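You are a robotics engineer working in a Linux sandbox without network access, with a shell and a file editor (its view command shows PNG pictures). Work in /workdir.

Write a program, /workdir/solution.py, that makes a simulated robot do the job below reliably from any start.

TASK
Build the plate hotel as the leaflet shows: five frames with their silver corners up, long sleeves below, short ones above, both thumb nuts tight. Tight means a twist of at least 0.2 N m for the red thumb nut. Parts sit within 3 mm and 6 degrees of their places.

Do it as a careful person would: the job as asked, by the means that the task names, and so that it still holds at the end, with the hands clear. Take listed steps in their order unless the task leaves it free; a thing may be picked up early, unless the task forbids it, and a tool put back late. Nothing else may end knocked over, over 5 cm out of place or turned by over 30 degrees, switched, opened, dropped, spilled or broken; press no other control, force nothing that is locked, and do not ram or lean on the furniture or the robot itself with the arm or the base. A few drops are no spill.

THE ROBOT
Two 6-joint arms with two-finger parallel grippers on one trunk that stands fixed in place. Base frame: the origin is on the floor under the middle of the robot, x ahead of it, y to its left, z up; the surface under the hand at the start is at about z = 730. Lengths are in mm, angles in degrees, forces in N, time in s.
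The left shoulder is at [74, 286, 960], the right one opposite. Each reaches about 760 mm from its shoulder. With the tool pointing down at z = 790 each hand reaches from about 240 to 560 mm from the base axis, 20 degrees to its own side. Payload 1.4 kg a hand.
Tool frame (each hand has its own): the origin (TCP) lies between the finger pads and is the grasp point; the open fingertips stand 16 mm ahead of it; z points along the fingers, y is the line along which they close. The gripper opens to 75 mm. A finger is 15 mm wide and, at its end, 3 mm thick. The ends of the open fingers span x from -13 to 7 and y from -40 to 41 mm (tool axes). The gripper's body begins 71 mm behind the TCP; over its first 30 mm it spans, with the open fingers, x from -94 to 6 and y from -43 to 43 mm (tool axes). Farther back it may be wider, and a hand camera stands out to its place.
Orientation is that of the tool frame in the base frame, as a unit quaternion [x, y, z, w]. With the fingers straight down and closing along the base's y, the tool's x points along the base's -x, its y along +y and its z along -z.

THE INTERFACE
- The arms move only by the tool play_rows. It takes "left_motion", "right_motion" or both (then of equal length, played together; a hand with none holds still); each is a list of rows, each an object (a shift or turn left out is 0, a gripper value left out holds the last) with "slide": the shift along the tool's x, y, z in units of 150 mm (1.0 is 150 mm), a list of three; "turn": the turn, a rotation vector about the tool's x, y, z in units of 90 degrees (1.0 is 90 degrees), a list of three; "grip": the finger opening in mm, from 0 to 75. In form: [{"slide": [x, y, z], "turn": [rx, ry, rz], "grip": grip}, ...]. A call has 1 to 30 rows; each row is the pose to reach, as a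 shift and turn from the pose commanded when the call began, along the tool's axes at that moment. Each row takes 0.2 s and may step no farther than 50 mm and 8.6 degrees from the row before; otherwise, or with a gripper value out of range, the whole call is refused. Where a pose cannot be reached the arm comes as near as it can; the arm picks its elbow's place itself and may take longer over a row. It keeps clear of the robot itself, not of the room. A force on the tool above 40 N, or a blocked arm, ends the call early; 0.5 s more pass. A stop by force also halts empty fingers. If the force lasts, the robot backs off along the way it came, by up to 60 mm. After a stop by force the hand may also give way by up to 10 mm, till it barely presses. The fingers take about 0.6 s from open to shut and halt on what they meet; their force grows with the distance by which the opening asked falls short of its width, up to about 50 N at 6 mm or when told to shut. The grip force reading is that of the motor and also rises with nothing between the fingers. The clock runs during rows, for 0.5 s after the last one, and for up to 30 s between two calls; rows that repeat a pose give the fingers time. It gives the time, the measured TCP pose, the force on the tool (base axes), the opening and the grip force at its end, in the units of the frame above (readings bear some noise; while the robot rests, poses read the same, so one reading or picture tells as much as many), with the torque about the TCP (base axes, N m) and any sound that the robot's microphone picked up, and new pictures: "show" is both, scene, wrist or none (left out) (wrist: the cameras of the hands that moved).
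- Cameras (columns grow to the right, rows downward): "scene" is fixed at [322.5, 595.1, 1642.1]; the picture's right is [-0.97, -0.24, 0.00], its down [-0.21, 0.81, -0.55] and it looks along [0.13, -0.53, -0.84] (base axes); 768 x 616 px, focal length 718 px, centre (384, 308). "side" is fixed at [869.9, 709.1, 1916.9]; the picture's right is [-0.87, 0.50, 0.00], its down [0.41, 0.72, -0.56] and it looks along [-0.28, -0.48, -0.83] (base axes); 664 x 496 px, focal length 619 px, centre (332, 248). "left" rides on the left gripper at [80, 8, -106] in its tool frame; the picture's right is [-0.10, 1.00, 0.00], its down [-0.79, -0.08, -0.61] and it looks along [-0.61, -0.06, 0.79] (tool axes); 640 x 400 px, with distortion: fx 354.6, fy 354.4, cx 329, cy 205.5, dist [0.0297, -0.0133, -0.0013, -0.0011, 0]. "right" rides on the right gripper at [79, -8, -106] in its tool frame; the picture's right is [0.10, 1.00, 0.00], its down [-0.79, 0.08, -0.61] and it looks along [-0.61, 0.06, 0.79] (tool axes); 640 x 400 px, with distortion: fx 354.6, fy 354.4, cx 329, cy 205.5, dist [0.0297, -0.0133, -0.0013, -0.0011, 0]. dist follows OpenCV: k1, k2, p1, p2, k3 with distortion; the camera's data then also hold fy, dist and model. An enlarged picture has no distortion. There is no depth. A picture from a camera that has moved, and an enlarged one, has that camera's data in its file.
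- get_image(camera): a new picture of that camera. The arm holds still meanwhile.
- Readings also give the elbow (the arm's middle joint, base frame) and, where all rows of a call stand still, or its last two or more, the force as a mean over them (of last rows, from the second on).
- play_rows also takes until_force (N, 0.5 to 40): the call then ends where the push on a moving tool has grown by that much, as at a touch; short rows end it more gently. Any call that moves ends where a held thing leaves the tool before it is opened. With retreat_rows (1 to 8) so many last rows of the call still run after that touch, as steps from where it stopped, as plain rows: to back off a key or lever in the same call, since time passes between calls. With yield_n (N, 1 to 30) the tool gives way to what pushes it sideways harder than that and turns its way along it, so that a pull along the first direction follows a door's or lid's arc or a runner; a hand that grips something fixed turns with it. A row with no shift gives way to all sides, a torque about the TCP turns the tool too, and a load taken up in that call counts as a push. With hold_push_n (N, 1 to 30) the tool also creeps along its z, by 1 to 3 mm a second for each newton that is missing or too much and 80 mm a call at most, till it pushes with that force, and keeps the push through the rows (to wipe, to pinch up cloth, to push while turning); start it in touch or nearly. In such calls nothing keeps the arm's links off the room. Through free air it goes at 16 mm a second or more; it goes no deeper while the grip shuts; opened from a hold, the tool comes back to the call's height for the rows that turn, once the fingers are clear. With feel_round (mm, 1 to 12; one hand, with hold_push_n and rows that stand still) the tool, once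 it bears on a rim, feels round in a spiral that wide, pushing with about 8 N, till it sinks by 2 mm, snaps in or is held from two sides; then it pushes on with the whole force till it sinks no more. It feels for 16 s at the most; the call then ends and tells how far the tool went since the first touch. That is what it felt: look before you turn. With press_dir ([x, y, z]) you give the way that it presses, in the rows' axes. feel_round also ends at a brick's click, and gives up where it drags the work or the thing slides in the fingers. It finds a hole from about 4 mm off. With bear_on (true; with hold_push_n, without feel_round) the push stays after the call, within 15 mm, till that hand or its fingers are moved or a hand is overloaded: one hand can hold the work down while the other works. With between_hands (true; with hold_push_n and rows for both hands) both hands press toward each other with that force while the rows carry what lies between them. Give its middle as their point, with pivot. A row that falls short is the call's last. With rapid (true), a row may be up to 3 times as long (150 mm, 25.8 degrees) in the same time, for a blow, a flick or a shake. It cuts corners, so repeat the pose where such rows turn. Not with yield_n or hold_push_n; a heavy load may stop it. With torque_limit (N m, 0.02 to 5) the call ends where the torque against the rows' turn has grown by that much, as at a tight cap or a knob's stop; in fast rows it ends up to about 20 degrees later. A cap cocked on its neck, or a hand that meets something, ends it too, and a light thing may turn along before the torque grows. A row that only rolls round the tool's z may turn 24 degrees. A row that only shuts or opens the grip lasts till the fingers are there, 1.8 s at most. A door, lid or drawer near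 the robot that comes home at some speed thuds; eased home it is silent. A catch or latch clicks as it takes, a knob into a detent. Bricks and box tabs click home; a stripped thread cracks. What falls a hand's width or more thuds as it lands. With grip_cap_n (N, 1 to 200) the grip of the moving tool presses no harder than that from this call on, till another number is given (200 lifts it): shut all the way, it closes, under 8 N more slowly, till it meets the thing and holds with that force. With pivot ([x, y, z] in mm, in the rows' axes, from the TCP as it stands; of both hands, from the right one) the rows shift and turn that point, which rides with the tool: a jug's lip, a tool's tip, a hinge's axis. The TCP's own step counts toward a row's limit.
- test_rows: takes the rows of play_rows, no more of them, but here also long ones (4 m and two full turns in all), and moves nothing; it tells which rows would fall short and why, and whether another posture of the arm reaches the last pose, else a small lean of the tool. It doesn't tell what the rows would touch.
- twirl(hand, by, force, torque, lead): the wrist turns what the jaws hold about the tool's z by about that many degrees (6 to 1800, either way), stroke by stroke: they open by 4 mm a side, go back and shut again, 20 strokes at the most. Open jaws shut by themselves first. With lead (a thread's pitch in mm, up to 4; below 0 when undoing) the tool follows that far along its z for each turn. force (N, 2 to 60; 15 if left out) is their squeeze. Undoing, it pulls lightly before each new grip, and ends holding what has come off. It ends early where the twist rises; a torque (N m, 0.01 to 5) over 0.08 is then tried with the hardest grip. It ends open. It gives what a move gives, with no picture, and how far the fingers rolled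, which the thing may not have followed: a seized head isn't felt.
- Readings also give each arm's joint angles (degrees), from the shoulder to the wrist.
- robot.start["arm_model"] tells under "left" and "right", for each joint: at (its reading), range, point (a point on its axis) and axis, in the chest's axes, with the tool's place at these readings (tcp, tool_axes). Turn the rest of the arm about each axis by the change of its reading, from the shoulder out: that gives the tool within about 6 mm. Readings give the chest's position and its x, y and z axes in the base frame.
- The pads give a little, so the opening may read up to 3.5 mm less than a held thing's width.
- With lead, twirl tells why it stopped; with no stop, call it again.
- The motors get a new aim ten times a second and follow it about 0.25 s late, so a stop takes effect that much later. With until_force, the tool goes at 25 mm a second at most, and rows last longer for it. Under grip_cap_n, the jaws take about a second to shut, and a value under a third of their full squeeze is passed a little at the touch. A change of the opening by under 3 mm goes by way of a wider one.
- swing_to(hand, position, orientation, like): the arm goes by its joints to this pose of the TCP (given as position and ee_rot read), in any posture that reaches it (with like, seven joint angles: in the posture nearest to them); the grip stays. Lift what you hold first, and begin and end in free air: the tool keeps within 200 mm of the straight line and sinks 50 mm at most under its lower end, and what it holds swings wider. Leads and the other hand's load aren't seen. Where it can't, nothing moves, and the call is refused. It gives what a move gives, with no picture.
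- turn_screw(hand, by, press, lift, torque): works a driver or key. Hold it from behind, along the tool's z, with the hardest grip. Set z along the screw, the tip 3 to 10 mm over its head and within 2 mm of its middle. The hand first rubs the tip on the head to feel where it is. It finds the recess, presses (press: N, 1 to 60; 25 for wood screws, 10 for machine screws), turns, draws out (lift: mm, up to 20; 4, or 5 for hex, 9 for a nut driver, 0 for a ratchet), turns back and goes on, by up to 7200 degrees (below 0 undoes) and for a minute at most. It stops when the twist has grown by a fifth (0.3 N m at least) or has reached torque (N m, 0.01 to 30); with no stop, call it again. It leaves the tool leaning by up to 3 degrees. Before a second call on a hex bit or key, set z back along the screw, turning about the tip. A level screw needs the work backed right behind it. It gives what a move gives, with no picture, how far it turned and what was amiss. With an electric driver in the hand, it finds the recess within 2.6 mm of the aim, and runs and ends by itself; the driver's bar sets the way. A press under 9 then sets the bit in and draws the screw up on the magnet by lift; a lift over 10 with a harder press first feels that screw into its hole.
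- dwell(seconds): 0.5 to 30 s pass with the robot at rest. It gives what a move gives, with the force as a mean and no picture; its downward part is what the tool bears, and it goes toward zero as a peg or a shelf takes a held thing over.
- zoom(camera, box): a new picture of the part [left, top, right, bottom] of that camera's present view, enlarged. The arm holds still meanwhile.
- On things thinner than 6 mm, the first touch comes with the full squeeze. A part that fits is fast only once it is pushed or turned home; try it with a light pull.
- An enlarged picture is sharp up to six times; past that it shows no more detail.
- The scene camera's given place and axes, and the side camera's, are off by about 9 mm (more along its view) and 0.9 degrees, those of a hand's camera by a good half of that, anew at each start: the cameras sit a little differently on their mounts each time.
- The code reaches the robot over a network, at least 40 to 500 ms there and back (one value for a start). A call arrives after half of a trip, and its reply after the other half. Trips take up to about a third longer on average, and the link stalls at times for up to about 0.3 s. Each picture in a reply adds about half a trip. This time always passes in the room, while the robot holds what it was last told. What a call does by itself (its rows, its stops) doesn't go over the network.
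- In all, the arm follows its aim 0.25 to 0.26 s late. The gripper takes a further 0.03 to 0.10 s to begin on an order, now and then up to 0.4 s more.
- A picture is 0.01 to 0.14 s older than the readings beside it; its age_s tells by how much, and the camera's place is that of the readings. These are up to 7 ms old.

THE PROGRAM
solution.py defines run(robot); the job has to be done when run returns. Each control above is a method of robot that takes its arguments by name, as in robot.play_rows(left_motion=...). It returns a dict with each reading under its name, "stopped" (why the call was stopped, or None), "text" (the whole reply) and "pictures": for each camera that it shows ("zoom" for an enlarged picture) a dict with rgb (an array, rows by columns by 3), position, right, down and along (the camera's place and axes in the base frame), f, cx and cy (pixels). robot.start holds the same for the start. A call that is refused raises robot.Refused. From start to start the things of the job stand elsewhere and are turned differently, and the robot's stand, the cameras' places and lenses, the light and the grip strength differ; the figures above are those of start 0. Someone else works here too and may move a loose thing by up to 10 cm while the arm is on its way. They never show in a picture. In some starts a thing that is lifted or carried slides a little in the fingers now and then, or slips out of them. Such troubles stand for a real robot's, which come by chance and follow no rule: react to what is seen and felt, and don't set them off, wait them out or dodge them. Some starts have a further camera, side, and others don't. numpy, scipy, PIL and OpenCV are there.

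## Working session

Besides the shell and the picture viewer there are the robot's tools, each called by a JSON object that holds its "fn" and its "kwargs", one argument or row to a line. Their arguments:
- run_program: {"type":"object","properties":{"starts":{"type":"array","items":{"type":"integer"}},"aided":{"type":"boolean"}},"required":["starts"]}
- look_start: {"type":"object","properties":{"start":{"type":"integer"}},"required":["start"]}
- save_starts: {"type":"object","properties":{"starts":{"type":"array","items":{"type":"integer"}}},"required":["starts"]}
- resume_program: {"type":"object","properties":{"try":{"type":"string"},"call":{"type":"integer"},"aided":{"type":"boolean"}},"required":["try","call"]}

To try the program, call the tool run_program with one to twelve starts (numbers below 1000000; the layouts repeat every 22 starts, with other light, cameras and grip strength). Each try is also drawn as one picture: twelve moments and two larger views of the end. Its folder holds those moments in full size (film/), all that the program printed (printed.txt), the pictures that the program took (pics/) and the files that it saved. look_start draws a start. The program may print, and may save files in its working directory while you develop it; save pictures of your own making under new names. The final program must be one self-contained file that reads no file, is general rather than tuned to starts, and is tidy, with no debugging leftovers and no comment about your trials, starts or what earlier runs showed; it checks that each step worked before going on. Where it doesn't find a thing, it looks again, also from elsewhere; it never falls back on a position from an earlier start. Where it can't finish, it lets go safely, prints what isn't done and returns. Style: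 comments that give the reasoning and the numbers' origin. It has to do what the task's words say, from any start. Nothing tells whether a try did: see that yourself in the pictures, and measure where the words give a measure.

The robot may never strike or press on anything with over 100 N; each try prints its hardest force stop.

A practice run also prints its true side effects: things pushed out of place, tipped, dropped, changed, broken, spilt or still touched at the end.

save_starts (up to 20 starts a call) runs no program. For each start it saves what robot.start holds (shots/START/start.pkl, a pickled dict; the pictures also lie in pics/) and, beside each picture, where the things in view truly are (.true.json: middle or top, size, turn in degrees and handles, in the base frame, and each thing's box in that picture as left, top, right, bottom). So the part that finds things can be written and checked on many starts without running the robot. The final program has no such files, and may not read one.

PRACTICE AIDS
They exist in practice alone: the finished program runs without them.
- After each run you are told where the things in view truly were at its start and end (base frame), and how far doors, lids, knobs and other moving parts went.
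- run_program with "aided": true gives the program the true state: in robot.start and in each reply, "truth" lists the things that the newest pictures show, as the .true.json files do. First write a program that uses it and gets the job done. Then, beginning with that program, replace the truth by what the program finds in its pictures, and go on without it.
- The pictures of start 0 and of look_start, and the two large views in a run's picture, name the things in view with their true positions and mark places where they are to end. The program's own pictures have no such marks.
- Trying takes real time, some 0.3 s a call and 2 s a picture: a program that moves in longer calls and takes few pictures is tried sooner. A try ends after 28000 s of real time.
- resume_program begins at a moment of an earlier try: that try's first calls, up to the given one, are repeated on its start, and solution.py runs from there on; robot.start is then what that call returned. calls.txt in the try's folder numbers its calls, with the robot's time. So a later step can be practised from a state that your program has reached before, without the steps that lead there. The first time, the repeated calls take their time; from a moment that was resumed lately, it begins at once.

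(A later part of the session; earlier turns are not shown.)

```bash
cd /workdir; cat dev/m6.py
```

```text
# ---------------------------------------------------------------- planning

class Mishap(Exception):
    """A step did not go as planned."""


OTHER = {'left': 'right', 'right': 'left'}
# Gaps are told apart up to FAR.  PAD is the middle of the pads' tips in the tool frame, HOVER the
# height above a grasp from which the hand takes its last look and at which it clears standing sleeves.
FAR, PAD, HOVER = 30., np.array([-2.5, 0, 12.]), 55.
# The room that the finished hotel takes up.
TOWER = Slab('dark', [(-102, 102, -52, 52, 0, 218)], [], 8)
# At this height the hands take the rods to carry the base: on the smooth shank, well below the thread.
SHANK = 165.


def beads(a, b, n, radius):
    return np.c_[np.linspace(a, b, n), np.full(n, radius)]


@lru_cache(None)
def hand_balls(side):
    """Balls (x, y, z, radius) in the tool frame that cover the shut hand, and the way in which each opens."""
    finger = np.concatenate([beads((6 - r, y, z), (x + r, y, z), 4, r) for z, x, y, r in (
        (14.5, -10, 1.5, 2.5), (9, -14, 2, 3), (3, -20, 2.5, 3.5), (-4, -26, 3.5, 4.5), (-13, -34, 5, 6),
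        (-24, -43, 8, 8), (-38, -55, 11, 11), (-56, -75, 14, 14))])
    y = 9 * SIGN[side]
    body = np.concatenate([beads((x, -30, -86), (x, 30, -86), 4, 19) for x in (-9, -32, -56, -79)] + [
        beads((0, -38, -63), (0, 38, -63), 6, 10), beads((-44, 0, -115), (-44, 0, -175), 3, 37),
        beads((5, y, -122), (70, y, -122), 7, 10), [(92, y, -122, 18)]])
    opens = np.outer(np.repeat([.5, -.5, 0], [len(finger), len(finger), len(body)]), [0, 1, 0, 0])
    return np.r_[finger, finger * [1, -1, 1, 1], body], opens


def balls(side, q, opening, held=np.zeros((0, 3))):
    """The balls of a hand, the points that it holds, and its arm, for an array of postures."""
    T, places, axes = chain(side, q)
    shut, opens = hand_balls(side)
    own = np.r_[shut + opens * opening, np.c_[held, np.full(len(held), 2)]]
    own = np.dstack([own[:, :3] @ T[:, :3, :3].transpose(0, 2, 1) + T[:, None, :3, 3], np.tile(own[:, 3], (len(q), 1))])
    shoulder, elbow, knuckle, wrist = places[:, 1:5].transpose(1, 0, 2)
    links = ((shoulder + elbow) / 2, elbow, 3, 38), (elbow, knuckle, 7, 42), (knuckle, wrist - 70 * axes[:, 4], 3, 40)
    return np.hstack([own] + [np.dstack([np.linspace(a, b, n, axis=1), np.full((len(q), n), r)]) for a, b, n, r in links])


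def spread(points, poses):
    """Points as balls, at each of an array of poses."""
    X = points @ poses[:, :3, :3].transpose(0, 2, 1) + poses[:, None, :3, 3]
    return np.dstack([X, np.zeros(X.shape[:2])])


class Cloud:
    """Balls as an obstacle."""

    def __init__(self, cloud):
        self.centres, self.radii = cloud[:, :3], cloud[:, 3]
        self.bounds = np.stack([(self.centres.T - self.radii).min(1), (self.centres.T + self.radii).max(1)], -1)

    def distance(self, X):
        return (norm(X[:, None] - self.centres) - self.radii).min(1)


def gap(cloud, shape, T=np.eye(4)):
    """For each row of balls, its least distance from a shape at T."""
    extent = apply(T, corners(*shape.bounds.ravel()))
    reach = cloud[..., 3:] + FAR
    row, column = np.nonzero(((cloud[..., :3] + reach > extent.min(0)) & (cloud[..., :3] - reach < extent.max(0))).all(-1))
    out, near = np.full(len(cloud), FAR), cloud[row, column]
    np.minimum.at(out, row, shape.distance(apply(inv(T), near[:, :3])) - near[:, 3])
    return out


def holding(p, azimuth, tilt):
    """The tool pose that has its pads at p."""
    return tool(p, azimuth, tilt) @ pose(-PAD)


def bearing(side, p):
    """Distance and direction of a place from a shoulder."""
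    d = np.asarray(p)[..., :2] - root(side)[:2]
    return norm(d), np.arctan2(d[..., 1], d[..., 0])


def spun(T, angles):
    """A pose turned about the upright through its origin."""
    return pose(T[:3, 3], about(2, np.asarray(angles, float)) @ T[:3, :3])


class Grasp:
    """The tool's pose in a part's frame when it holds it (`held`), and when it comes to take it."""

    def __init__(self, pad, azimuth, tilt, width, threads, cost=0., askew=0):
        self.held, self.coming = (holding(pad, a * DEG, tilt * DEG) for a in (azimuth, azimuth + askew))
        self.width, self.opening, self.threads, self.cost = width, width + 18 + abs(askew) / 3, threads, cost


@lru_cache(None)
def grasps(kind, side, lying):
    """A tilted hand reaches farther and can follow a part farther down its rod, but its camera hangs lower."""
    if kind == 'frame':
        # Across an ear and the short bar behind it, a frame can't droop and the rod passes between the
        # fingers.  The other grasps only serve to fetch it; one that comes askew turns the frame as it shuts.
        spots = [((75.5, 0, 11), 47, a) for a in (-90, 90)] + [
            ((x, y, z), width, a) for x, y, z, width in ((-38, 39, 10, 16), (0, 39, 10, 16), (38, 39, 10, 16), (86, 0, 8, 31))
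            for a in (0, 180)]
        return [Grasp(pad, azimuth, tilt, width, azimuth == -90 * SIGN[side] and not askew,
                      abs(tilt - 38) / 3 + abs(askew) + (width != 47) * abs(pad[0]) / 4, askew)
                for pad, width, azimuth in spots for tilt in (22, 28, 34, 40, 45, 50) for askew in (0, -16, 16)
                if tilt > 40 or not askew]
    width, height = 2 * SHAPES[kind].radius, {'long': 28, 'short': 16, 'nut': 13}[kind]
    if lying:
        return [Grasp((0, 0, height), 0, tilt, width, tilt <= 100, abs(tilt - 75) / 3) for tilt in range(60, 141, 10)]
    # At the very end of its reach the hand takes a sleeve by its top, with the very tips.
    return [Grasp((0, 0, height), 0, tilt, width, True, abs(tilt - 37) / 2) for tilt in (15, 22, 28, 33, 38, 44, 50, 56)] + [
        Grasp((-2, 0, SHAPES[kind].height - 4), 0, tilt, width, False, tilt / 2) for tilt in (54, 58, 61)]


class Hold:
    """One way to take a part that stands at `stance`: its cost, the arm's balls, the parts in the way."""

    def __init__(self, part, side, grasp, stance, cost, cloud):
        self.part, self.side, self.grasp, self.stance, self.cost, self.cloud = part, side, grasp, stance, cost, cloud
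        self.blockers, self.shut_in = [], False


class Planner(World):
    """Chooses grasps, places, viewpoints and ways by reach and by clearance."""

    def base(self):
        return self.loose('base')[0]

    def held(self, side):
        return next((p for p in self.parts if p.holder == side), None)

    def stack(self):
        return [p for p in self.parts if isinstance(p.holder, Part)]

    def end(self, side):
        """Each arm serves the rod on its own side; this is the way to that rod along the base's x."""
        return np.sign(self.where(self.base())[1, 0]) * SIGN[side]

    def top(self, side):
        """How high the base and what is stacked on it reach at a side's rod."""
        return SHAPES['base'].height + sum(p.shape.height for p in self.stack() if p.rest[0, 3] * self.end(side) > -9)

    def seat(self, kind, side, foot, azimuth=0.):
        """A part's pose on a side's rod, its foot so high above the table, held from this azimuth."""
        T = self.where(self.base()) @ pose([0, 0, foot], about(2, (self.end(side) < 0) * np.pi))
        return T if kind == 'frame' else pose(apply(T, [SPAN, 0, 0]), about(2, np.asarray(azimuth, float)))

    def postures(self, side, T):
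        """Joint angles for tool poses, and a cost that grows toward the ends of reach and is endless beyond."""
        q, room = ik(side, T)
        read = q - self.x[self.slots[side, 'zero']]
        spare = np.minimum(read - LOW, HIGH - read).min(-1) / DEG
        cost = 60 / np.maximum(room, 1) + 40 / np.maximum(spare, 1) + 8 * q[..., 4] ** 2
        return q, np.where((room > 2.5) & (spare > 4) & (abs(q[..., 4]) < 75 * DEG), cost, np.inf)

    def cloud(self, side, q):
        """Balls of an arm with what it now holds."""
        part = self.held(side)
        held = [] if part is None else [apply(inv(self.where(side)) @ self.where(part), part.shape.skin)]
        return balls(side, q, self.arms[side].opening, *held)

    def room_gap(self, cloud):
        """Distance from the table, from the walls and the leaflet as they stand about the peg plate, and from the trunk."""
        x, y, z = apply(inv(self.room()), cloud[..., :3]).transpose(2, 0, 1)
        leaflet = np.hypot(np.maximum(335 + z / 5 - x, 0), np.maximum(-130 - y, 0))
        gaps = [z, 515 - abs(y), leaflet, box_distance(cloud[..., :3], TRUNK) - 12]
        return np.minimum((np.min(gaps, 0) - cloud[..., 3]).min(1), FAR)

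    def clearance(self, cloud, but=(), arm=None):
        """Distance from the room, from all parts that no hand holds, and from an arm as it stands."""
        gaps = [gap(cloud, p.shape, self.where(p)) for p in self.parts if p.holder not in SIGN and p not in but]
        if arm:
            gaps.append(gap(cloud, Cloud(self.cloud(arm, self.joints(arm)[None])[0] + [0, 0, 0, 12])))
        return np.min([self.room_gap(cloud)] + gaps, 0)

    def route(self, side, goal):
        """The shortest clear way to a posture, by a raised and drawn-in posture near each end."""
        ends, stops = np.array([self.joints(side), goal]), []
        clear = lambda q: self.clearance(self.cloud(side, q), arm=OTHER[side])
        moves = np.array(np.meshgrid([0, -50, -110, -190], [0, -70, 70], [0, 40, 90, 160, 250])).reshape(3, -1).T
        for q in ends:
            vias = pose(moves @ about(2, q[0]).T) @ fk(side, q)
            vias, cost = self.postures(side, np.r_[vias[1:], tool(vias[:, :3, 3], q[0], 25 * DEG)])
            vias = vias[np.isfinite(cost)]
            stops.append(np.r_[[q], vias[clear(vias) > 12]])
        least, tips = clear(ends), fk(side, ends)[:, :3, 3]

        @lru_cache(None)
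        def shortfall(a, b):
            """The way should keep 22 mm clear, except near its ends, where it must only not come closer."""
            q = paced(side, np.array([a, b]), 14.)
            wanted = (least - 2 + .25 * norm(fk(side, q)[:, None, :3, 3] - tips)).min(1).clip(None, 22)
            return ((wanted - clear(q)) / wanted.clip(4)).max()

        paths = np.stack(np.broadcast_arrays(ends[0], stops[0][:, None], stops[1], goal), 2).reshape(-1, 4, 6)
        paths = paths[norm(np.diff(paths, axis=1) * [2, 2, 1.5, 1, 1, .7]).sum(1).argsort()[:2500]]
        for leeway in (0, .4, .8):
            for path in paths:
                if all(shortfall(tuple(path[i]), tuple(path[i + 1])) <= leeway for i in (0, 2, 1)):
                    return path
        raise Mishap('there is no clear way for the %s arm' % side)

    def lying(self, part):
        return abs(self.where(part)[2, 2]) < .7

    def stances(self, part, side):
        """The poses that a part may be taken to stand at, as it looks alike in all of them."""
        T, middle = self.where(part), self.middle(part)
        if part.kind == 'frame':
            return spun(T, [0, np.pi])
        if self.lying(part):
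            turns = about(2, np.arctan2(T[1, 2], T[0, 2]) + np.array([0, np.pi])) @ about(1, np.pi / 2)
        else:
            turns = about(2, bearing(side, middle)[1] + np.arange(-105, 106, 15) * DEG)
        return pose(middle - part.shape.height / 2 * turns[..., 2], turns)

    def holds(self, part):
        """All ways in which a hand can reach a loose part without meeting anything fixed."""
        out = []
        for side in SIGN:
            stances = self.stances(part, side)
            for grasp in grasps(part.kind, side, self.lying(part)):
                q, cost = self.postures(side, np.array([stances, pose(HOVER * UP) @ stances]) @ grasp.coming)
                for i in np.flatnonzero(np.isfinite(cost.sum(0))):
                    out.append(Hold(part, side, grasp, stances[i], grasp.cost + cost[:, i].max(),
                                    balls(side, q[:, i], grasp.opening).reshape(-1, 4)))
        if not out:
            return []
        cloud = np.array([hold.cloud for hold in out])
        fixed = np.minimum(self.room_gap(cloud), gap(cloud, part.shape, self.where(part)) + 3)
        for other in self.parts:
            if other is not part and other.holder not in SIGN:
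                gaps = gap(cloud, other.shape, self.where(other))
                if other.kind == 'plate':
                    fixed = np.minimum(fixed, gaps)
                for i in np.flatnonzero(gaps < 12):
                    out[i].cost += 12 - max(gaps[i], 0)
                    if other.kind == 'base' or other.holder is not None:
                        out[i].shut_in |= gaps[i] < 8
                    elif gaps[i] < 3 and other.kind != 'plate':
                        out[i].blockers.append(other)
        for hold, least in zip(out, fixed):
            hold.cost += 2 * max(5 - least, 0) + 100 * len(hold.blockers)
        return sorted((hold for hold, least in zip(out, fixed) if least > .5), key=lambda hold: hold.cost)

    def threading(self, kind, side, held, width):
        """The cost of putting a part that is held so on a side's rod, and the azimuth to do it from."""
        azimuths = bearing(side, self.seat('nut', side, 0)[:3, 3])[1] + np.array([0, -12, 12]) * DEG
        seats = np.array([self.seat(kind, side, ROD_TOP + h, a) for a in azimuths for h in (24, -10)])
        q, cost = self.postures(side, seats @ held)
        cost = cost.reshape(-1, 2).max(1) + np.where(self.clearance(balls(side, q[1::2], width + 16)) > 0, 0, np.inf)
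        if kind == 'nut':
            stroke = np.ptp(self.stroke(side, held))
            cost += 25 / stroke ** 2 if stroke > 50 * DEG else np.inf
        return cost.min(), azimuths[cost.argmin()]

    def stroke(self, side, held):
        """The azimuths between which a hand can turn a nut on its rod, the anticlockwise one first."""
        azimuths = bearing(side, self.seat('nut', side, 0)[:3, 3])[1] + np.arange(-75, 76, 5) * DEG
        q, cost = self.postures(side, self.seat('nut', side, ROD_TOP - 5, azimuths) @ held)
        bad = (cost > 25) | (self.clearance(balls(side, q, 44), but=self.stack()) < 4)
        first, last = (np.argmax(np.r_[half[1:], True]) for half in (bad[15:], bad[15::-1]))
        return azimuths[15 + first], azimuths[15 - last]

    def depth(self, side, held, kind, azimuth, opening):
        """The least height of its foot to which a hand can follow a part down its rod."""
        feet = np.linspace(ROD_TOP - 10, self.top(side) + .5, 30)
        q, cost = self.postures(side, np.array([self.seat(kind, side, foot, azimuth) for foot in feet]) @ held)
        bad = np.isinf(cost) | (self.clearance(balls(side, q, opening)) < 3)
        return feet[np.argmax(np.r_[bad[1:], True])]

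    def best_hold(self, part, side):
        """The cheapest way for a side to take a part and thread it, with its cost."""
        known, best = {}, (np.inf, None)
        for hold in self.holds(part):
            if hold.side == side and hold.grasp.threads and not hold.shut_in and hold.cost < best[0]:
                if hold.grasp not in known:
                    known[hold.grasp] = self.threading(part.kind, side, hold.grasp.held, hold.grasp.width)[0]
                best = min(best, (hold.cost + known[hold.grasp], hold), key=lambda option: option[0])
        return best

    def fetching(self, part):
        """The ways to take a part only to put it elsewhere."""
        return [hold for hold in self.holds(part) if not hold.shut_in]

    def spot(self, hold, sides, keep):
        """A free place for a part at which this hold can set it down, and from which one of the sides can thread it.

        `keep` lists further shapes, with their poses, that it has to stay clear of."""
        part, side = hold.part, hold.side
        middle = hold.stance @ [0, 0, part.shape.height / 2, 1]
        rise = part.shape.radius if self.lying(part) else part.shape.height / 2
        grid = np.stack(np.meshgrid(np.arange(220, 640, 20.), np.arange(-480, 481, 20.), TABLE + rise), -1).reshape(-1, 3)
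        poses = pose(grid[self.on_table(grid, 25), None], about(2, np.arange(24) * 15 * DEG)) @ shifted(hold.stance, -middle[:3])
        poses = poses.reshape(-1, 4, 4)
        q, cost = self.postures(side, poses @ hold.grasp.held)
        # A part is easiest to take some 420 mm from the shoulder, a frame across the arm, a lying sleeve along it.
        for served in sides:
            distance, direction = bearing(served, poses[:, :3, 3])
            axis = poses[:, :2, 2 if self.lying(part) else 1]
            askew = abs(wrap(np.arctan2(axis[:, 1], axis[:, 0]) - direction, np.pi)) / DEG
            cost += (abs(distance - 420) / 5 + askew / 3 * (self.lying(part) or part.kind == 'frame')) / len(sides)
        cost += norm(poses[:, :3, 3] - hold.stance[:3, 3]) / 40
        poses, q, cost = (a[np.isfinite(cost)] for a in (poses, q, cost))
        skin = spread(part.shape.skin, poses)
        others = keep + [(p.shape, self.where(p)) for p in self.parts if p.holder is None and p is not part]
        free = np.min([gap(skin, *other) for other in others], 0)
        cost += (FAR - free) + np.where((free > 14) & self.on_table(skin[..., :3], 15).all(1), 0, np.inf)
        order = np.argsort(cost)[:min(np.isfinite(cost).sum(), 600)]
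        order = order[self.clearance(balls(side, q[order], hold.grasp.opening), but=[part]) > .5]
        was, tried = part.rest, []
        try:
            for T in poses[order]:
                if len(tried) < 30 and not any(abs(T - old).max() < 1 and abs(T - old)[:3, :3].max() < .5 for old in tried):
                    part.rest = T @ inv(twist(self.x[self.slots[part]]))
                    if min(self.best_hold(part, served)[0] for served in sides) < 90:
                        return T
                    tried.append(T)
        finally:
            part.rest = was
        return None

    def station(self):
        """Where the base should stand, or None for where it is, and the parts to fetch away before that."""
        base, room, stack = self.base(), self.room(), self.stack()
        places = [self.where(base)]
        # The hands can bear the base with one frame on it, not with two.
        if len(stack) <= 3:
            places += [flat(room[0, 3] + x, y, yaw * DEG)
                       for x in (115, 145, 180) for y in range(-120, 121, 30) for yaw in (72, 90, 108)]
        cost, chores = np.zeros(len(places)), [[] for _ in places]
        for i, T in enumerate(places):
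            rods = sorted(apply(T, [(end * SPAN, 0, 0) for end in BOTH]), key=lambda p: -p[1])
            # Beyond 560 mm from its shoulder a hand has no room to turn a nut; it takes frames square to the base.
            far = max(bearing(side, rod)[0] for side, rod in zip(SIGN, rods))
            askew = abs(wrap(yaw_of(T) - np.pi / 2, np.pi)) / DEG
            cost[i] = max(far - 500, 0) + 2 * askew + 300 * (far > 565 or askew > 20) + (i > 0) * (110 + 40 * len(stack))
        for part in self.loose('plate', 'frame', 'long', 'short', 'nut'):
            skin, holds = spread(part.shape.skin, self.where(part)[None]), [] if part.kind == 'plate' else self.holds(part)
            now = min([hold.cost for hold in holds if not hold.shut_in], default=np.inf)
            cloud = np.array([hold.cloud for hold in holds[::len(holds) // 40 + 1]])
            for i, T in enumerate(places):
                under = gap(skin, TOWER, T)[0] < 10 and i > 0
                if part.kind == 'plate':
                    cost[i] += 1000 * (gap(skin, TOWER, T)[0] < (12 if i else .1))
                elif under and not holds:
                    cost[i] = np.inf
                elif under or holds and gap(cloud, TOWER, T).max() < 10:
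                    cost[i] += min(20 + now / 2, 900)
                    chores[i].append((now, part))
        i = cost.argmin()
        say('station', i, places[i][:2, 3], yaw_of(places[i]) / DEG, cost[i], 'stay', cost[0], [(p.kind, self.where(p)[:2, 3].round(), round(c, 0)) for c, p in chores[i]])  # DEV
        return places[i] if i else None, [part for now, part in sorted(chores[i], key=lambda c: c[0]) if now < np.inf]

    def carrying(self, goal):
        """For each hand the postures, from above its rod to above that rod's new place, that carry the base there."""
        start, options = self.where(self.base()), []
        for end in BOTH:
            turn = wrap(yaw_of(goal) + (end * goal[1, 0] < 0) * np.pi - yaw_of(start))
            way = [pose(start[:3, 3] + t * (goal - start)[:3, 3] + lift * UP, about(2, yaw_of(start) + t * turn))
                   for t, lift in [(0, 0)] + [(t, HOVER) for t in np.linspace(0, 1, 7)] + [(1, 0)]]
            ways = {side: [] for side in SIGN}
            for side in SIGN:
                pads = np.array([apply(T, [end * SIGN[side] * SPAN, 0, SHANK]) for T in way])
                for tilt, aside in np.ndindex(4, 3):
                    T = holding(pads, bearing(side, pads)[1] + (aside - 1) * 20 * DEG, (35 + 10 * tilt) * DEG)
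                    q, cost = self.postures(side, T)
                    cloud = balls(side, q, 40)
                    if min(gap(cloud[k:k + 1], SHAPES['base'], way[k])[0] for k in range(len(way))) > 5:
                        ways[side].append((cost.max() + tilt, q, cloud))
            for a in ways['left']:
                for b in ways['right']:
                    apart = min(gap(x[None], Cloud(y))[0] for x, y in zip(a[2], b[2])) if a[0] + b[0] < np.inf else 0
                    if apart > 18 and self.clearance(np.r_[a[2], b[2]], but=[self.base()] + self.stack()).min() > 8:
                        options.append((a[0] + b[0] + 10 * abs(turn) - apart, {'left': a[1], 'right': b[1]}, way[-1]))
        if not options:
            raise Mishap('the hands cannot carry the base')
        return min(options, key=lambda option: option[0])[1:]

    def viewpoint(self, side, points, busy):
        """A posture from which a side's camera sees the points well, across the line of the other, busy hand."""
        aim, worker = points.mean(0), self.cloud(OTHER[side], busy[None])[0]
        azimuth, rise, distance, pitch, aside = (a.ravel() for a in np.meshgrid(
            np.arange(24) * 15 * DEG, np.array([18, 30, 44]) * DEG, [240, 300, 370], np.array([16, 28]) * DEG,
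            np.array([-18, 0, 18]) * DEG))
        # The camera looks 38 degrees off the fingers, which fill the far half of its picture.
        eyes = aim - distance[:, None] * tool(aim, azimuth, np.pi / 2 - rise)[:, :3, 2]
        T = tool(eyes, azimuth + aside, np.pi / 2 - rise - pitch) @ pose(-self.mounts[side][:3, 3])
        q, cost = self.postures(side, T)
        line = fk(OTHER[side], busy)[:3, :3] @ [0, 1, 0]
        cost += distance / 12 + rise / DEG / 4 + 15 * abs(aside) - 40 * (about(2, azimuth)[:, :, 0] @ line) ** 2
        q, cost, T, eyes = (a[np.isfinite(cost)] for a in (q, cost, T, eyes))
        cloud = balls(side, q, 75)
        cost += np.where(np.minimum(self.clearance(cloud), gap(cloud, Cloud(worker + [0, 0, 0, 20]))) > 25, 0, np.inf)
        shown = self.views_of(side, T, points) & ~self.behind(eyes, points, worker[worker[:, 3] > 2])
        cost += 80 * (1 - shown.mean(1))
        if not np.isfinite(cost).any():
            raise Mishap('the %s hand finds no place to look from' % side)
        return q[cost.argmin()]

    def views_of(self, side, T, points):
        """Which points a hand's camera has in its picture from each tool pose; it sees 42 by 29 degrees to each side."""
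        X = spread(points, inv(T @ self.mounts[side]))
        return (abs(X[..., :2]) < X[..., 2:3] * [.8, .5]).all(-1)

    @staticmethod
    def behind(eyes, points, cloud):
        """Which points the balls hide from each eye."""
        rays = (points - eyes[:, None])[:, :, None]
        to = (cloud[:, :3] - eyes[:, None])[:, None]
        t = np.clip((rays * to).sum(-1) / (rays * rays).sum(-1), 0, 1)
        return (norm(to - t[..., None] * rays) < cloud[:, 3]).any(-1)
```

```bash
cd /workdir; cat dev/m7.py dev/dbg.py dev/e10.py
```

```text
# ---------------------------------------------------------------- the job

# The leaflet's order, from the base up.
ORDER = ['frame', 'long', 'long'] * 2 + ['frame', 'short', 'short'] * 2 + ['frame', 'nut', 'nut']
NAMES = {'base': 'base', 'frame': 'frame', 'long': 'long sleeve', 'short': 'short sleeve', 'nut': 'thumb nut'}
# In kg, from how far the arms sag under them.
MASS = {'base': 2.4, 'frame': .25, 'long': .02, 'short': .01, 'nut': .01}
# Pad place, azimuth and tilt for the left hand: out of the other's way, and places to look over the table from.
PARKED = (310, 310, 1010), 0, 8
LOOKOUTS = [((400, 250, 900), 10, 5), ((420, 200, 1010), -35, 10), ((380, 330, 860), 25, 15), ((280, 170, 980), -60, -5),
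            ((500, 300, 960), 0, 15), ((300, 380, 930), 50, -10)]


class Job(Rig):
    def __init__(self, robot):
        super().__init__(robot)
        self.tight = set()

    # -- looking

    def survey(self, camera):
        view = self.look(camera)
        if camera in SIGN and self.world.held(camera) is None:
            self.world.see_fingers(view)
        seen = self.world.survey(view)
        show(self, view)  # DEV
        return seen

    def posture(self, side, place):
        (x, y, z), azimuth, tilt = place
        return ik(side, tool([x, y * SIGN[side], z], azimuth * SIGN[side] * DEG, tilt * DEG))[0]

    def park(self, *sides):
        for side in sides:
            self.travel(side, self.posture(side, PARKED))

    def tour(self, places):
        """Look over the table with both hands, and from above while they are out of the way."""
        for side in SIGN:
            for q in (self.posture(side, place) for place in places):
                if self.world.clearance(balls(side, q[None], 75), arm=OTHER[side])[0] > 25:
                    self.travel(side, q, grip=75)
                    self.survey(side)
            self.park(side)
        for camera in self.views:
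            self.survey(camera)

    def get_ready(self):
        """Find the parts.  Seeing the same ones from several postures also shows how each arm's readings err."""
        world = self.world
        for side in SIGN:
            world.see_fingers(self.views[side])
        for camera in sorted(self.views, key=lambda name: name in SIGN):
            world.survey(self.views[camera])
            show(self, self.views[camera])  # DEV
        for side in SIGN:
            self.take_charge(side)
        self.park(*SIGN)
        self.tour(LOOKOUTS[:4])

    # -- taking and setting down

    def take(self, hold):
        """Pick a part up, and measure how it sits in the hand."""
        world, part, side, grasp = self.world, hold.part, hold.side, hold.grasp
        say('take', part.kind, side, hold.stance[:3, 3], 'cost', hold.cost, 'tilt', np.arccos(-(hold.stance @ grasp.coming)[2, 2]) / DEG, 'width', grasp.width)  # DEV
        self.park(OTHER[side])
        self.travel(side, ik(side, shifted(hold.stance @ grasp.coming, HOVER * UP))[0], grip=grasp.opening)
        world.loosen(part, 3, .3, 3, .3)
        if part not in self.survey(side):
            raise Mishap('the %s is not where it was' % NAMES[part.kind])
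        stance = min(world.stances(part, side), key=lambda T: norm(norm((T - hold.stance)[:3, :3])))
        if norm(stance[:3, 3] - hold.stance[:3, 3]) > 12 or abs(stance - hold.stance)[:3, :3].max() > .2:
            raise Mishap('the %s has been moved' % NAMES[part.kind])
        T = stance @ grasp.coming
        self.go(side, shifted(T, 9 * UP), 20)
        self.go(side, T, 5)
        self.trim(side, T, [PAD], 1.2, 2, (1, .6, 1))
        self.grip([side], 0)
        say('  shut', self.arms[side].opening, self.reply[side + '_gripper_force'])  # DEV
        if not self.grips(side, grasp.width):
            raise Mishap('the fingers missed the %s' % NAMES[part.kind])
        # The fingers centre the part between them; along their pads it stays where it stood.
        off = (apply(inv(world.where(side)), apply(T, PAD)) - PAD) * [1, 0, 1]
        world.put(part, world.where(side) @ pose(off) @ inv(grasp.held), self.unsure(part, 1), side)
        self.arms[side].load = MASS[part.kind], part.rest[:3, 3]
        self.go(side, shifted(world.where(side), 15 * UP), 8)
        self.go(side, shifted(T, HOVER * UP), 20)
        self.check_hold(side, grasp.width)

    @staticmethod
    def unsure(part, times):
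        """Doubt about a held part's pose.  A frame is held by one end, so a small turn moves its middle."""
        return np.array([2.5, 2.5, 1.5, 2] if part.kind == 'frame' else [1.2, 1.2, 2, 2]) * times

    def grips(self, side, width):
        """The pads give by up to 3.5 mm."""
        return -4.5 < self.arms[side].opening - width < 2

    def check_hold(self, side, width):
        """Look at a held part.  It may have slid, so the search is wider than the doubt about it."""
        world, part = self.world, self.world.held(side)
        view = self.look(side)
        world.loosen(part, *self.unsure(part, .5))
        if self.grips(side, width) and not world.see(view, part).taken:
            world.loosen(part, *self.unsure(part, 3))
            if not world.see(view, part).taken:
                show(self, view)  # DEV
                raise Mishap('the %s is not seen in the hand' % NAMES[part.kind])
        show(self, view)  # DEV
        if not self.grips(side, width):
            raise Mishap('the %s has slipped out' % NAMES[part.kind])
        return view

    def placing(self, side, T):
        """The tool pose that has the held part at T."""
        return T @ inv(self.world.where(self.world.held(side))) @ self.world.where(side)

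    def let_go(self, side, opening, T, doubt, holder=None):
        part = self.world.held(side)
        self.arms[side].load = 0., np.zeros(3)
        self.grip([side], opening)
        self.world.put(part, T, doubt, holder)

    def set_down(self, side, T, opening):
        self.travel(side, ik(side, self.placing(side, shifted(T, HOVER * UP)))[0])
        self.go(side, self.placing(side, shifted(T, 7 * UP)), 18)
        self.go(side, self.placing(side, shifted(T, -1.5 * UP)), 3, free=False)
        self.let_go(side, opening, T, (4, .3, 4, .3))
        self.go(side, shifted(self.world.where(side), HOVER * UP), 18)
        self.survey(side)

    def fetch(self, part, sides, keep):
        """Put a part where it is out of the way and easy to take; what hinders that goes first."""
        world = self.world
        for _ in range(3):
            holds = world.fetching(part)
            if not holds or not holds[0].blockers:
                break
            part, sides, keep = holds[0].blockers[0], SIGN, keep + [(Cloud(holds[0].cloud), np.eye(4))]
        tried = set()
        for hold in holds:
            if not hold.blockers and (hold.side, hold.grasp) not in tried and len(tried) < 8:
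                tried.add((hold.side, hold.grasp))
                T = world.spot(hold, sides, keep)
                if T is not None:
                    say('fetch to', T[:3, 3], yaw_of(T) / DEG)  # DEV
                    self.take(hold)
                    return self.set_down(hold.side, T, hold.grasp.opening)
        raise Mishap('a %s cannot be fetched' % NAMES[part.kind])

    def carry_base(self, goal):
        """Lift the base by its rods, one in each hand, over the loose parts to its working place."""
        world, base = self.world, self.world.base()
        ways, goal = world.carrying(goal)
        say('carry', world.where(base)[:3, 3], goal[:3, 3], yaw_of(goal) / DEG)  # DEV
        start = world.where(base)
        for side, way in ways.items():
            T = fk(side, way[0])
            self.travel(side, ik(side, shifted(T, -45 * about(2, way[0][0])[:, 0] + 15 * UP))[0], grip=40)
            world.loosen(base, 2, 0, 1)
            self.survey(side)
        if norm(world.where(base)[:3, 3] - start[:3, 3]) > 8 or abs(wrap(yaw_of(world.where(base)) - yaw_of(start))) > .1:
            raise Mishap('the base has been moved')
        ways, goal = world.carrying(goal)

        def both(legs, stride, **options):
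            fine = {side: np.r_[[world.joints(side)], legs(way)] for side, way in ways.items()}
            n = max(len(paced(side, path, stride)) for side, path in fine.items())
            t = np.interp(np.arange(1, n + 1), [0, n - 1, n], [0, 1 - .3 / n, 1]) * (len(fine['left']) - 1)
            self.follow({side: np.stack([np.interp(t, np.arange(len(path)), q) for q in path.T], -1)
                         for side, path in fine.items()}, **options)

        both(lambda way: way[:1], 15)
        self.grip(SIGN, 0)
        say('  shut', [a.opening for a in self.arms.values()])  # DEV
        if not all(self.grips(side, 2 * ROD_RADIUS) for side in SIGN):
            raise Mishap('the fingers missed a rod')
        biases = {side: arm.bias for side, arm in self.arms.items()}
        for arm in self.arms.values():
            arm.load = sum(MASS[p.kind] for p in [base] + world.stack()) / 2, PAD
        both(lambda way: way[1:2], 8, free=False)
        say('  lifted', [(a.strain() / DEG, world.where(s)[:3, 3] - fk(s, ways[s][1])[:3, 3]) for s, a in self.arms.items()])  # DEV
        both(lambda way: way[2:-1], 14, free=False)
        say('  over', [(a.strain() / DEG, world.where(s)[:3, 3] - fk(s, ways[s][-2])[:3, 3]) for s, a in self.arms.items()])  # DEV
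        both(lambda way: way[-1:], 6, free=False)
        say('  down', [(a.strain() / DEG, world.where(s)[:3, 3] - fk(s, ways[s][-1])[:3, 3]) for s, a in self.arms.items()])  # DEV
        for arm in self.arms.values():
            arm.load = 0., np.zeros(3)
        both(lambda way: way[-1:], 6, free=False)
        self.grip(SIGN, 40)
        world.put(base, goal, (5, .1, 3, .05))
        for side in SIGN:
            T = world.where(side)
            self.go(side, shifted(T, -45 * about(2, world.joints(side)[0])[:, 0] + 15 * UP), 15)
            self.survey(side)

    # -- threading

    def measure_at_rod(self, side, width, points):
        """Measure the held part against the rods, from its own hand and, across that, from the other."""
        world, part, base, other = self.world, self.world.held(side), self.world.base(), OTHER[side]
        served = SIGN if part.kind == 'frame' else [side]
        world.loosen(base, .7, 0, .3)
        view = self.check_hold(side, width)
        world.see(view, base)
        world.see_rod(view, base, world.end(side), max(world.top(side), ROD_TOP - 70))
        show(self, view, 'rod')  # DEV
        view = self.look(other)
        world.see(view, base)
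        world.see(view, part)
        show(self, view, 'obs')  # DEV
        view = self.zoom(other, points, 15)
        fits = [world.see(view, part)] + [
            world.see_rod(view, base, world.end(s), max(world.top(s), ROD_TOP - 70)) for s in served]
        show(self, view, 'zoom')  # DEV
        return all(fit.taken for fit in fits)

    def thread(self, side, grasp):
        """Put the held part on its rod, or a frame on both, and follow it down as far as the hand can."""
        world, part, other = self.world, self.world.held(side), OTHER[side]
        kind, holes = part.kind, np.array([(SPAN, 0, 0), (-SPAN, 0, 0)] if part.kind == 'frame' else [(0., 0, 0)])
        held = lambda: inv(world.where(part)) @ world.where(side)
        cost, azimuth = world.threading(kind, side, held(), grasp.width)
        if cost == np.inf:
            raise Mishap('the %s sits badly in the hand' % NAMES[kind])
        at = lambda foot: world.seat(kind, side, foot, azimuth) @ held()
        tips = apply(world.seat(kind, side, ROD_TOP, azimuth), holes)
        points = np.concatenate([tips + h * UP for h in (-30, -10, 8)] + [
            apply(world.seat(kind, side, ROD_TOP + 6, azimuth), part.shape.skin[::len(part.shape.skin) // 8])])
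        self.travel(side, ik(side, at(ROD_TOP + 24))[0])
        self.travel(other, world.viewpoint(other, points, ik(side, at(ROD_TOP + 6))[0]), grip=75)
        for attempt in range(4):
            self.go(side, at(ROD_TOP + 7), 8)
            for _ in range(3):
                sure = self.measure_at_rod(side, grasp.width, points)
                before = apply(world.where(part), holes)
                left = self.trim(side, at(ROD_TOP + 6), apply(inv(held()), holes), .7, 4)
                say('  sure', sure, 'left', left, 'moved', norm(apply(world.where(part), holes) - before).max())  # DEV
                if left < 1.3 and norm(apply(world.where(part), holes) - before).max() < 5:
                    break
            # A part that has missed stops on the rod's tip.  A nut drops only 5 mm before its thread bites.
            self.sink(side, apply(world.where(part), holes)[:, 2].max() - TABLE - ROD_TOP + (8 if kind == 'nut' else 11), 6)
            sunk = TABLE + ROD_TOP - apply(world.where(part), holes)[:, 2].max()
            say('  sunk', sunk, self.arms[side].lag() / DEG)  # DEV
            if sunk > (3 if kind == 'nut' else 5.5):
                break
            self.go(side, shifted(world.where(side), 12 * UP), 8, free=False)
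        else:
            raise Mishap('the %s does not go on its rod' % NAMES[kind])
        if kind == 'nut':
            return self.screw(side, held(), azimuth)
        opening, top, grip = grasp.width + 14, world.top(side), held()
        foot = world.depth(side, grip, kind, azimuth, opening)
        self.go(side, at(foot), 12, free=False)
        say('  down to', foot, 'seat', top, world.where(part)[2, 3] - TABLE, self.arms[side].strain() / DEG)  # DEV
        self.let_go(side, opening, world.seat(kind, side, top, azimuth), (.4, .3, .2, .3), world.base())
        self.go(side, world.seat(kind, side, ROD_TOP + 12, azimuth) @ grip, 20, free=False)
        self.confirm(part, side)

    def confirm(self, part, side):
        """See that a part has reached its seat."""
        world = self.world
        world.loosen(world.base(), 1, 0, .5)
        for camera in [OTHER[side]] + [name for name in self.views if name != OTHER[side]]:
            view = self.look(camera)
            world.see(view, world.base())
            fit = world.see(view, part, .55)
            show(self, view, 'confirm')  # DEV
            if fit.taken:
                return
        say('NOT CONFIRMED')  # DEV

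    def screw(self, side, held, azimuth):
        """Turn a nut down stroke by stroke."""
        world, arm = self.world, self.arms[side]
        first, last = world.stroke(side, held)
        foot, top = ROD_TOP - 5., world.top(side)

        def turn(a, b, foot, **options):
            azimuths = np.linspace(a, b, int(abs(b - a) / (7.5 * DEG)) + 2)[1:]
            self.follow({side: ik(side, world.seat('nut', side, foot, azimuths) @ held)[0]}, **options)

        self.park(OTHER[side])
        self.grip([side], 0, grip_cap_n=15)
        turn(azimuth, last, foot - 3, free=False)
        self.let_go(side, 42, world.seat('nut', side, foot), (.3, 1, 0, .3), world.base())
        turned = azimuth - last
        while turned < 7.5 * 2 * np.pi:
            foot = max(ROD_TOP - 5 - 1.25 * turned / (2 * np.pi), top)
            turn(last, first, foot)
            self.grip([side], 0)
            turn(first, last, foot - 1, free=False)
            turned += first - last
            say('  turned', turned / DEG, arm.opening, self.reply[side + '_gripper_force'], arm.strain() / DEG, self.reply[side + '_wrist_torque'])  # DEV
            self.grip([side], 42)
        turn(last, azimuth, foot, grip_cap_n=200)
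        self.go(side, shifted(world.where(side), 30 * UP), 15)
        self.tight.add(side)

    # -- the whole

    def step(self):
        """Do the next thing: make room, move the base, fetch a part nearer, or fit one."""
        world = self.world
        self.survey('scene')
        kind = ORDER[len(world.stack())]
        if not world.loose(kind):
            self.tour(LOOKOUTS)
            if not world.loose(kind):
                raise Mishap('no %s is to be found' % NAMES[kind])
        goal, chores = world.station()
        keep = [(Slab('dark', [(-125, 125, -75, 75, 0, 218)], [], 8), T) for T in (world.where(world.base()), goal) if T is not None]
        if chores:
            return self.fetch(chores[0], SIGN, keep)
        if goal is not None:
            return self.carry_base(goal)
        sides = [side for side in SIGN if world.top(side) <= world.top(OTHER[side])]
        best = {(part, side): world.best_hold(part, side) for part in world.loose(kind) for side in SIGN}
        # Of parts that come in pairs, each arm takes first what the other could not use.
        worth = lambda part, side: (min(best[part, side][0], 200) + norm(world.middle(part) - root(side)) / 50
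                                    - (kind != 'frame') * min(best[part, OTHER[side]][0], 200) / 3)
        part, side = min(((part, side) for part in world.loose(kind) for side in sides), key=lambda pair: worth(*pair))
        hold = best[part, side][1]
        if hold is None:
            return self.fetch(part, [side], keep)
        if hold.blockers:
            return self.fetch(hold.blockers[0], SIGN, keep + [(Cloud(hold.cloud), np.eye(4))])
        self.take(hold)
        self.thread(side, hold.grasp)

    def recover(self):
        """Get both hands free and empty."""
        world = self.world
        for side, arm in self.arms.items():
            part = world.held(side)
            if part is not None and arm.opening < 9:
                world.parts.remove(part)
                part, arm.load = None, (0., np.zeros(3))
            if arm.astray:
                self.take_charge(side)
            if part is not None:
                raise SystemExit  # DEV
            elif arm.opening < 50:
                self.grip([side], arm.opening + 25, grip_cap_n=200)

    def build(self):
        self.get_ready()
        for _ in range(60):
            if len(self.tight) == 2:
                break
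            try:
                self.step()
            except Mishap as mishap:
                print('At %.0f s: %s.' % (self.reply['t'], mishap))
                say('MISHAP', mishap)  # DEV
                self.recover()
        self.park(*SIGN)


def run(robot):
    job = Job(robot)
    try:  # DEV
        job.build()
    except SystemExit:  # DEV
        pass  # DEV
    finally:  # DEV
        finish(job)  # DEV


import pickle,time,os
np.set_printoptions(precision=2,suppress=True,linewidth=220,legacy='1.25')
LOG=[];NPIC=[0];FITS=[];TRUTH=[];NOW=[0];T0=time.process_time()
OUT=[None]
def say(*a):
    if OUT[0] is None: OUT[0]=open('say.txt','w')
    print('%6.1f'%NOW[0],*[round(float(x),2) if isinstance(x,(float,np.floating)) else x for x in a],file=OUT[0],flush=True)
def log(rig):
    NOW[0]=rig.reply['t']
    LOG.append(dict(t=rig.reply['t'],stopped=rig.reply['stopped'],**{s:dict(q=a.q,cmd=a.command,way=a.way,lead=a.lead(a.q),open=a.opening,F=rig.reply[s+'_ft_force'],M=rig.reply[s+'_wrist_torque']) for s,a in rig.arms.items()}))
    txt=rig.reply['text']
    for w in ('thud','crack','click','short','Sound','sound'):
        if w in txt: say('  TEXT',txt[max(0,txt.find(w)-60):txt.find(w)+140].replace('\n',' | '));break
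def finish(job):
    pickle.dump(LOG,open('log.pkl','wb'));say('END cpu',time.process_time()-T0);print('stack',len(job.world.stack()),'tight',job.tight,'t',job.reply['t'])
KIND={'hotel base':'base','plate frame':'frame','long sleeve':'long','short sleeve':'short','red thumb nut':'nut'}
HALFH={'base':107,'frame':9,'long':20,'short':12,'nut':8,'plate':3}
def show(rig,view,name=''):
    B=rig.world
    txt=' '.join('%s%s%.2f/%.2f'%('rod' if isinstance(f,RodFit) else p.kind[:2],'' if f.taken else '!',f.good,f.share) for p,f in FITS if f.share>.15 and (name or p.holder in SIGN or not f.taken))
    draw(B,view,view.camera+name)
    if TRUTH and (name or view.camera in SIGN):
        for k,e,t in compare(B,TRUTH,True)[0]:
            if e is not None and (k=='base' or t['centre'][2]>775): txt+=' |%s %s'%(k,e)
    say('    pic',NPIC[0],view.camera,name,txt)
def draw(B,view,name=None,hulls=False,save=True):
    im=cv2.resize((255*(view.rgb/255.)**.7).astype(np.uint8),None,fx=2,fy=2,interpolation=cv2.INTER_CUBIC)
    if hulls: im[cv2.resize(np.uint8(np.isfinite(B.depths(view,[]))),None,fx=2,fy=2)>0,0]=200
    for p,f in FITS:
        if not hasattr(f,'trace'): continue
        uv=f.trace.uv if hasattr(f,'rod') else view.px(apply(f.T,f.trace.X))
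        for u,m in zip(uv,f.met): cv2.circle(im,tuple(int(v) for v in (u*2+.5)*16),16,((0,255,0) if f.taken else (255,160,0)) if m else (255,0,0),-1,cv2.LINE_AA,4)
        cv2.putText(im,'%s %.2f/%.2f'%(p.kind[:2],f.good,f.share),tuple(int(v) for v in uv.mean(0)*2+[12,-12]),0,.5,(255,0,255),1,cv2.LINE_AA)
    FITS.clear()
    if save: NPIC[0]+=1;cv2.imwrite('d%03d_%s.jpg'%(NPIC[0],name or view.camera),im[...,::-1],[cv2.IMWRITE_JPEG_QUALITY,75])
    return im
def compare(B,truth,held=False):
    """match parts to truth; returns text"""
    out=[];left=[p for p in B.parts if not held or p.kind=='base' or p.holder in SIGN]
    for t in truth:
        k=KIND.get(t['name']);L=[p for p in left if p.kind==k]
        d=lambda p:apply(B.where(p),[0,0,HALFH[k]])-t['centre']
        p=min(L,key=lambda p:norm(d(p))) if L else None
        if p is None or norm(d(p))>(15 if held else 40): out.append((k,None,t));continue
        left.remove(p);T=B.where(p)
        out.append((k,np.r_[d(p),wrap(yaw_of(T)/DEG-t['yaw'],180) if k in('frame','base') else np.arccos(abs(T[2,2]))/DEG-t['tilt']],t))
    return out,[p for p in left if p.kind!='plate']

import pickle
np.set_printoptions(precision=1,suppress=True,linewidth=200)
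def run(robot):
    L=[e for e in pickle.load(open('/workdir/runs/016_start0/log.pkl','rb')) if abs(e['t']-115)<.2][0]
    A={s:Arm(s,robot.start) for s in SIGN};q0={s:A[s].q for s in SIGN}
    for s in SIGN: A[s].command=L[s]['cmd']
    def send(C,name):
        tr=subdivided({s:list(np.linspace(A[s].command,C[s],4)[1:])+[C[s]]*2 for s in SIGN},{s:A[s].command for s in SIGN})
        r=robot.play_rows(**{s+'_motion':rows_for(s,A[s].command,tr[s],{}) for s in SIGN})
        out=name
        for s in SIGN:
            A[s].read(r);A[s].command=A[s].q if r['stopped'] else C[s];d=untwist(inv(fk(s,A[s].q))@fk(s,C[s]))
            out+=' | %s err %.0f mm %.0f deg moved %s F %s'%((C[s]-A[s].q)[1:4]/DEG,norm(d[:3]),norm(d[3:])/DEG,(fk(s,A[s].q)-fk(s,q0[s]))[:3,3],np.array(r[s+'_ft_force']))
        print(out,r['stopped'] and r['stopped'][:50]);return r['stopped']
    for name,mask in (('all',np.ones(6)),('big',np.array([1,1.3,1.3,.3,1,1])),('wrist',np.array([1,.3,.3,1.6,1,1]))):
        for m in (.5,.7,.85,1.,1.15,1.3):
            C={}
            for s in SIGN:
                a=A[s];a.load=(m,np.array([-2.5,0,12.]));q=ik(s,shifted(fk(s,q0[s]),[0,0,12]))[0]
                C[s]=q+(a.lead(q)-np.array([0,1,1,1,0,0])*a.friction(q))*mask
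            if send(C,'%s %.2f'%(name,m)): break
        send(q0,'rest')
```

{"fn": "resume_program", "kwargs": {
  "try": "016_start0",
  "call": 67
}}

```text
start 0: the program ran to its end; ended at 127 s after 6 calls; force stops 0; side effects: hotel base is still touched; picture: runs/017_start0/film.png
truly, at the start (base frame, mm): hotel base middle [638.0, 54.0, 837.0], turned 76.0 degrees; plate frame middle [684.0, 301.0, 739.0], turned -90.0 degrees; long sleeve middle [474.0, 42.0, 739.0], turned 89.0 degrees; long sleeve middle [417.0, 16.0, 756.0], turned -110.0 degrees; plate frame middle [721.0, -195.0, 739.0], turned 27.0 degrees; long sleeve middle [387.0, -194.0, 750.0], turned 87.0 degrees; long sleeve middle [534.0, -347.0, 750.0], turned -47.0 degrees; plate frame middle [526.0, 324.0, 739.0], turned -70.0 degrees; short sleeve middle [297.0, 244.0, 742.0], turned -33.0 degrees; short sleeve middle [350.0, -211.0, 742.0], turned 166.0 degrees; plate frame middle [490.0, -168.0, 739.0], turned 85.0 degrees; short sleeve middle [325.0, 42.0, 742.0], turned -148.0 degrees; short sleeve middle [327.0, -4.0, 742.0], turned 162.0 degrees; plate frame middle [383.0, 280.0, 739.0], turned -90.0 degrees; red thumb nut middle [440.0, -314.0, 738.0], turned -56.0 degrees; red thumb nut middle [381.0, -139.0, 738.0], turned 159.0 degrees
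truly, at the end (base frame, mm): hotel base middle [632.0, 54.0, 838.0], turned 77.0 degrees; plate frame middle [684.0, 301.0, 739.0], turned -90.0 degrees; long sleeve middle [320.0, -70.0, 739.0], turned -1.0 degrees; long sleeve middle [417.0, 16.0, 756.0], turned -110.0 degrees; plate frame middle [721.0, -195.0, 739.0], turned 27.0 degrees; long sleeve middle [387.0, -194.0, 750.0], turned 87.0 degrees; long sleeve middle [534.0, -347.0, 750.0], turned -47.0 degrees; plate frame middle [526.0, 324.0, 739.0], turned -70.0 degrees; short sleeve middle [297.0, 244.0, 742.0], turned -33.0 degrees; short sleeve middle [350.0, -211.0, 742.0], turned 166.0 degrees; plate frame middle [483.0, -209.0, 739.0], turned 40.0 degrees; short sleeve middle [325.0, 42.0, 742.0], turned -148.0 degrees; short sleeve middle [327.0, -4.0, 742.0], turned 162.0 degrees; plate frame middle [383.0, 280.0, 739.0], turned -90.0 degrees; red thumb nut middle [440.0, -314.0, 738.0], turned -56.0 degrees; red thumb nut middle [381.0, -139.0, 738.0], turned 159.0 degrees
all 0.50 | [-4.6 -3.8 -5.7] err 101 mm 14 deg moved [-1.3 -1.1  1.4] F [ 1.1 -0.1 -0.9] | [-4.7 -3.7 -5.8] err 102 mm 14 deg moved [ 0.5 -0.9  1.8] F [ 2.9  1.  -3.1] stopped in row 5 (left hand): the arm was blocked;
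rest | [ 0.   0.4 -0.8] err 1 mm 0 deg moved [-0.9 -0.4  0.8] F [ 0.9 -0.8 -0.2] | [ 0.   0.4 -0.6] err 1 mm 0 deg moved [ 0.2 -0.4  1.2] F [ 1.9  1.3 -0.6] None
big 0.50 | [-5.5 -3.1 -5.2] err 100 mm 14 deg moved [-9.  -0.1  2.4] F [ 0.9  0.4 -1.9] | [-5.7 -3.3 -4. ] err 100 mm 13 deg moved [-4.7 -1.7  2.2] F [ 2.9  1.6 -3.8] stopped in row 5 (left hand): the arm was blocked;
rest | [ 0.5  1.1 -4.3] err 8 mm 3 deg moved [-8.1  0.7  1.3] F [-3.3 -0.3  3.9] | [ 0.2  1.2 -3.2] err 4 mm 2 deg moved [-3.8 -1.7  0.9] F [-0.7  0.2  3.5] None
wrist 0.50 | [ -1.5  -1.6 -12. ] err 78 mm 15 deg moved [-5.6 -1.   2.3] F [-1.8  1.9  1.8] | [ -1.9  -1.2 -12.1] err 79 mm 15 deg moved [-1.5 -1.4  2.3] F [ 0.1  0.6 -1.7] stopped in row 5 (left hand): the arm was blocked;
rest | [ 0.6  0.4 -2.5] err 6 mm 2 deg moved [-5.6 -0.   1.8] F [-1.3  0.3  1.6] | [ 0.2  0.9 -2.2] err 3 mm 1 deg moved [-2.1 -1.3  1.6] F [-0.7 -1.   1.5] None
```

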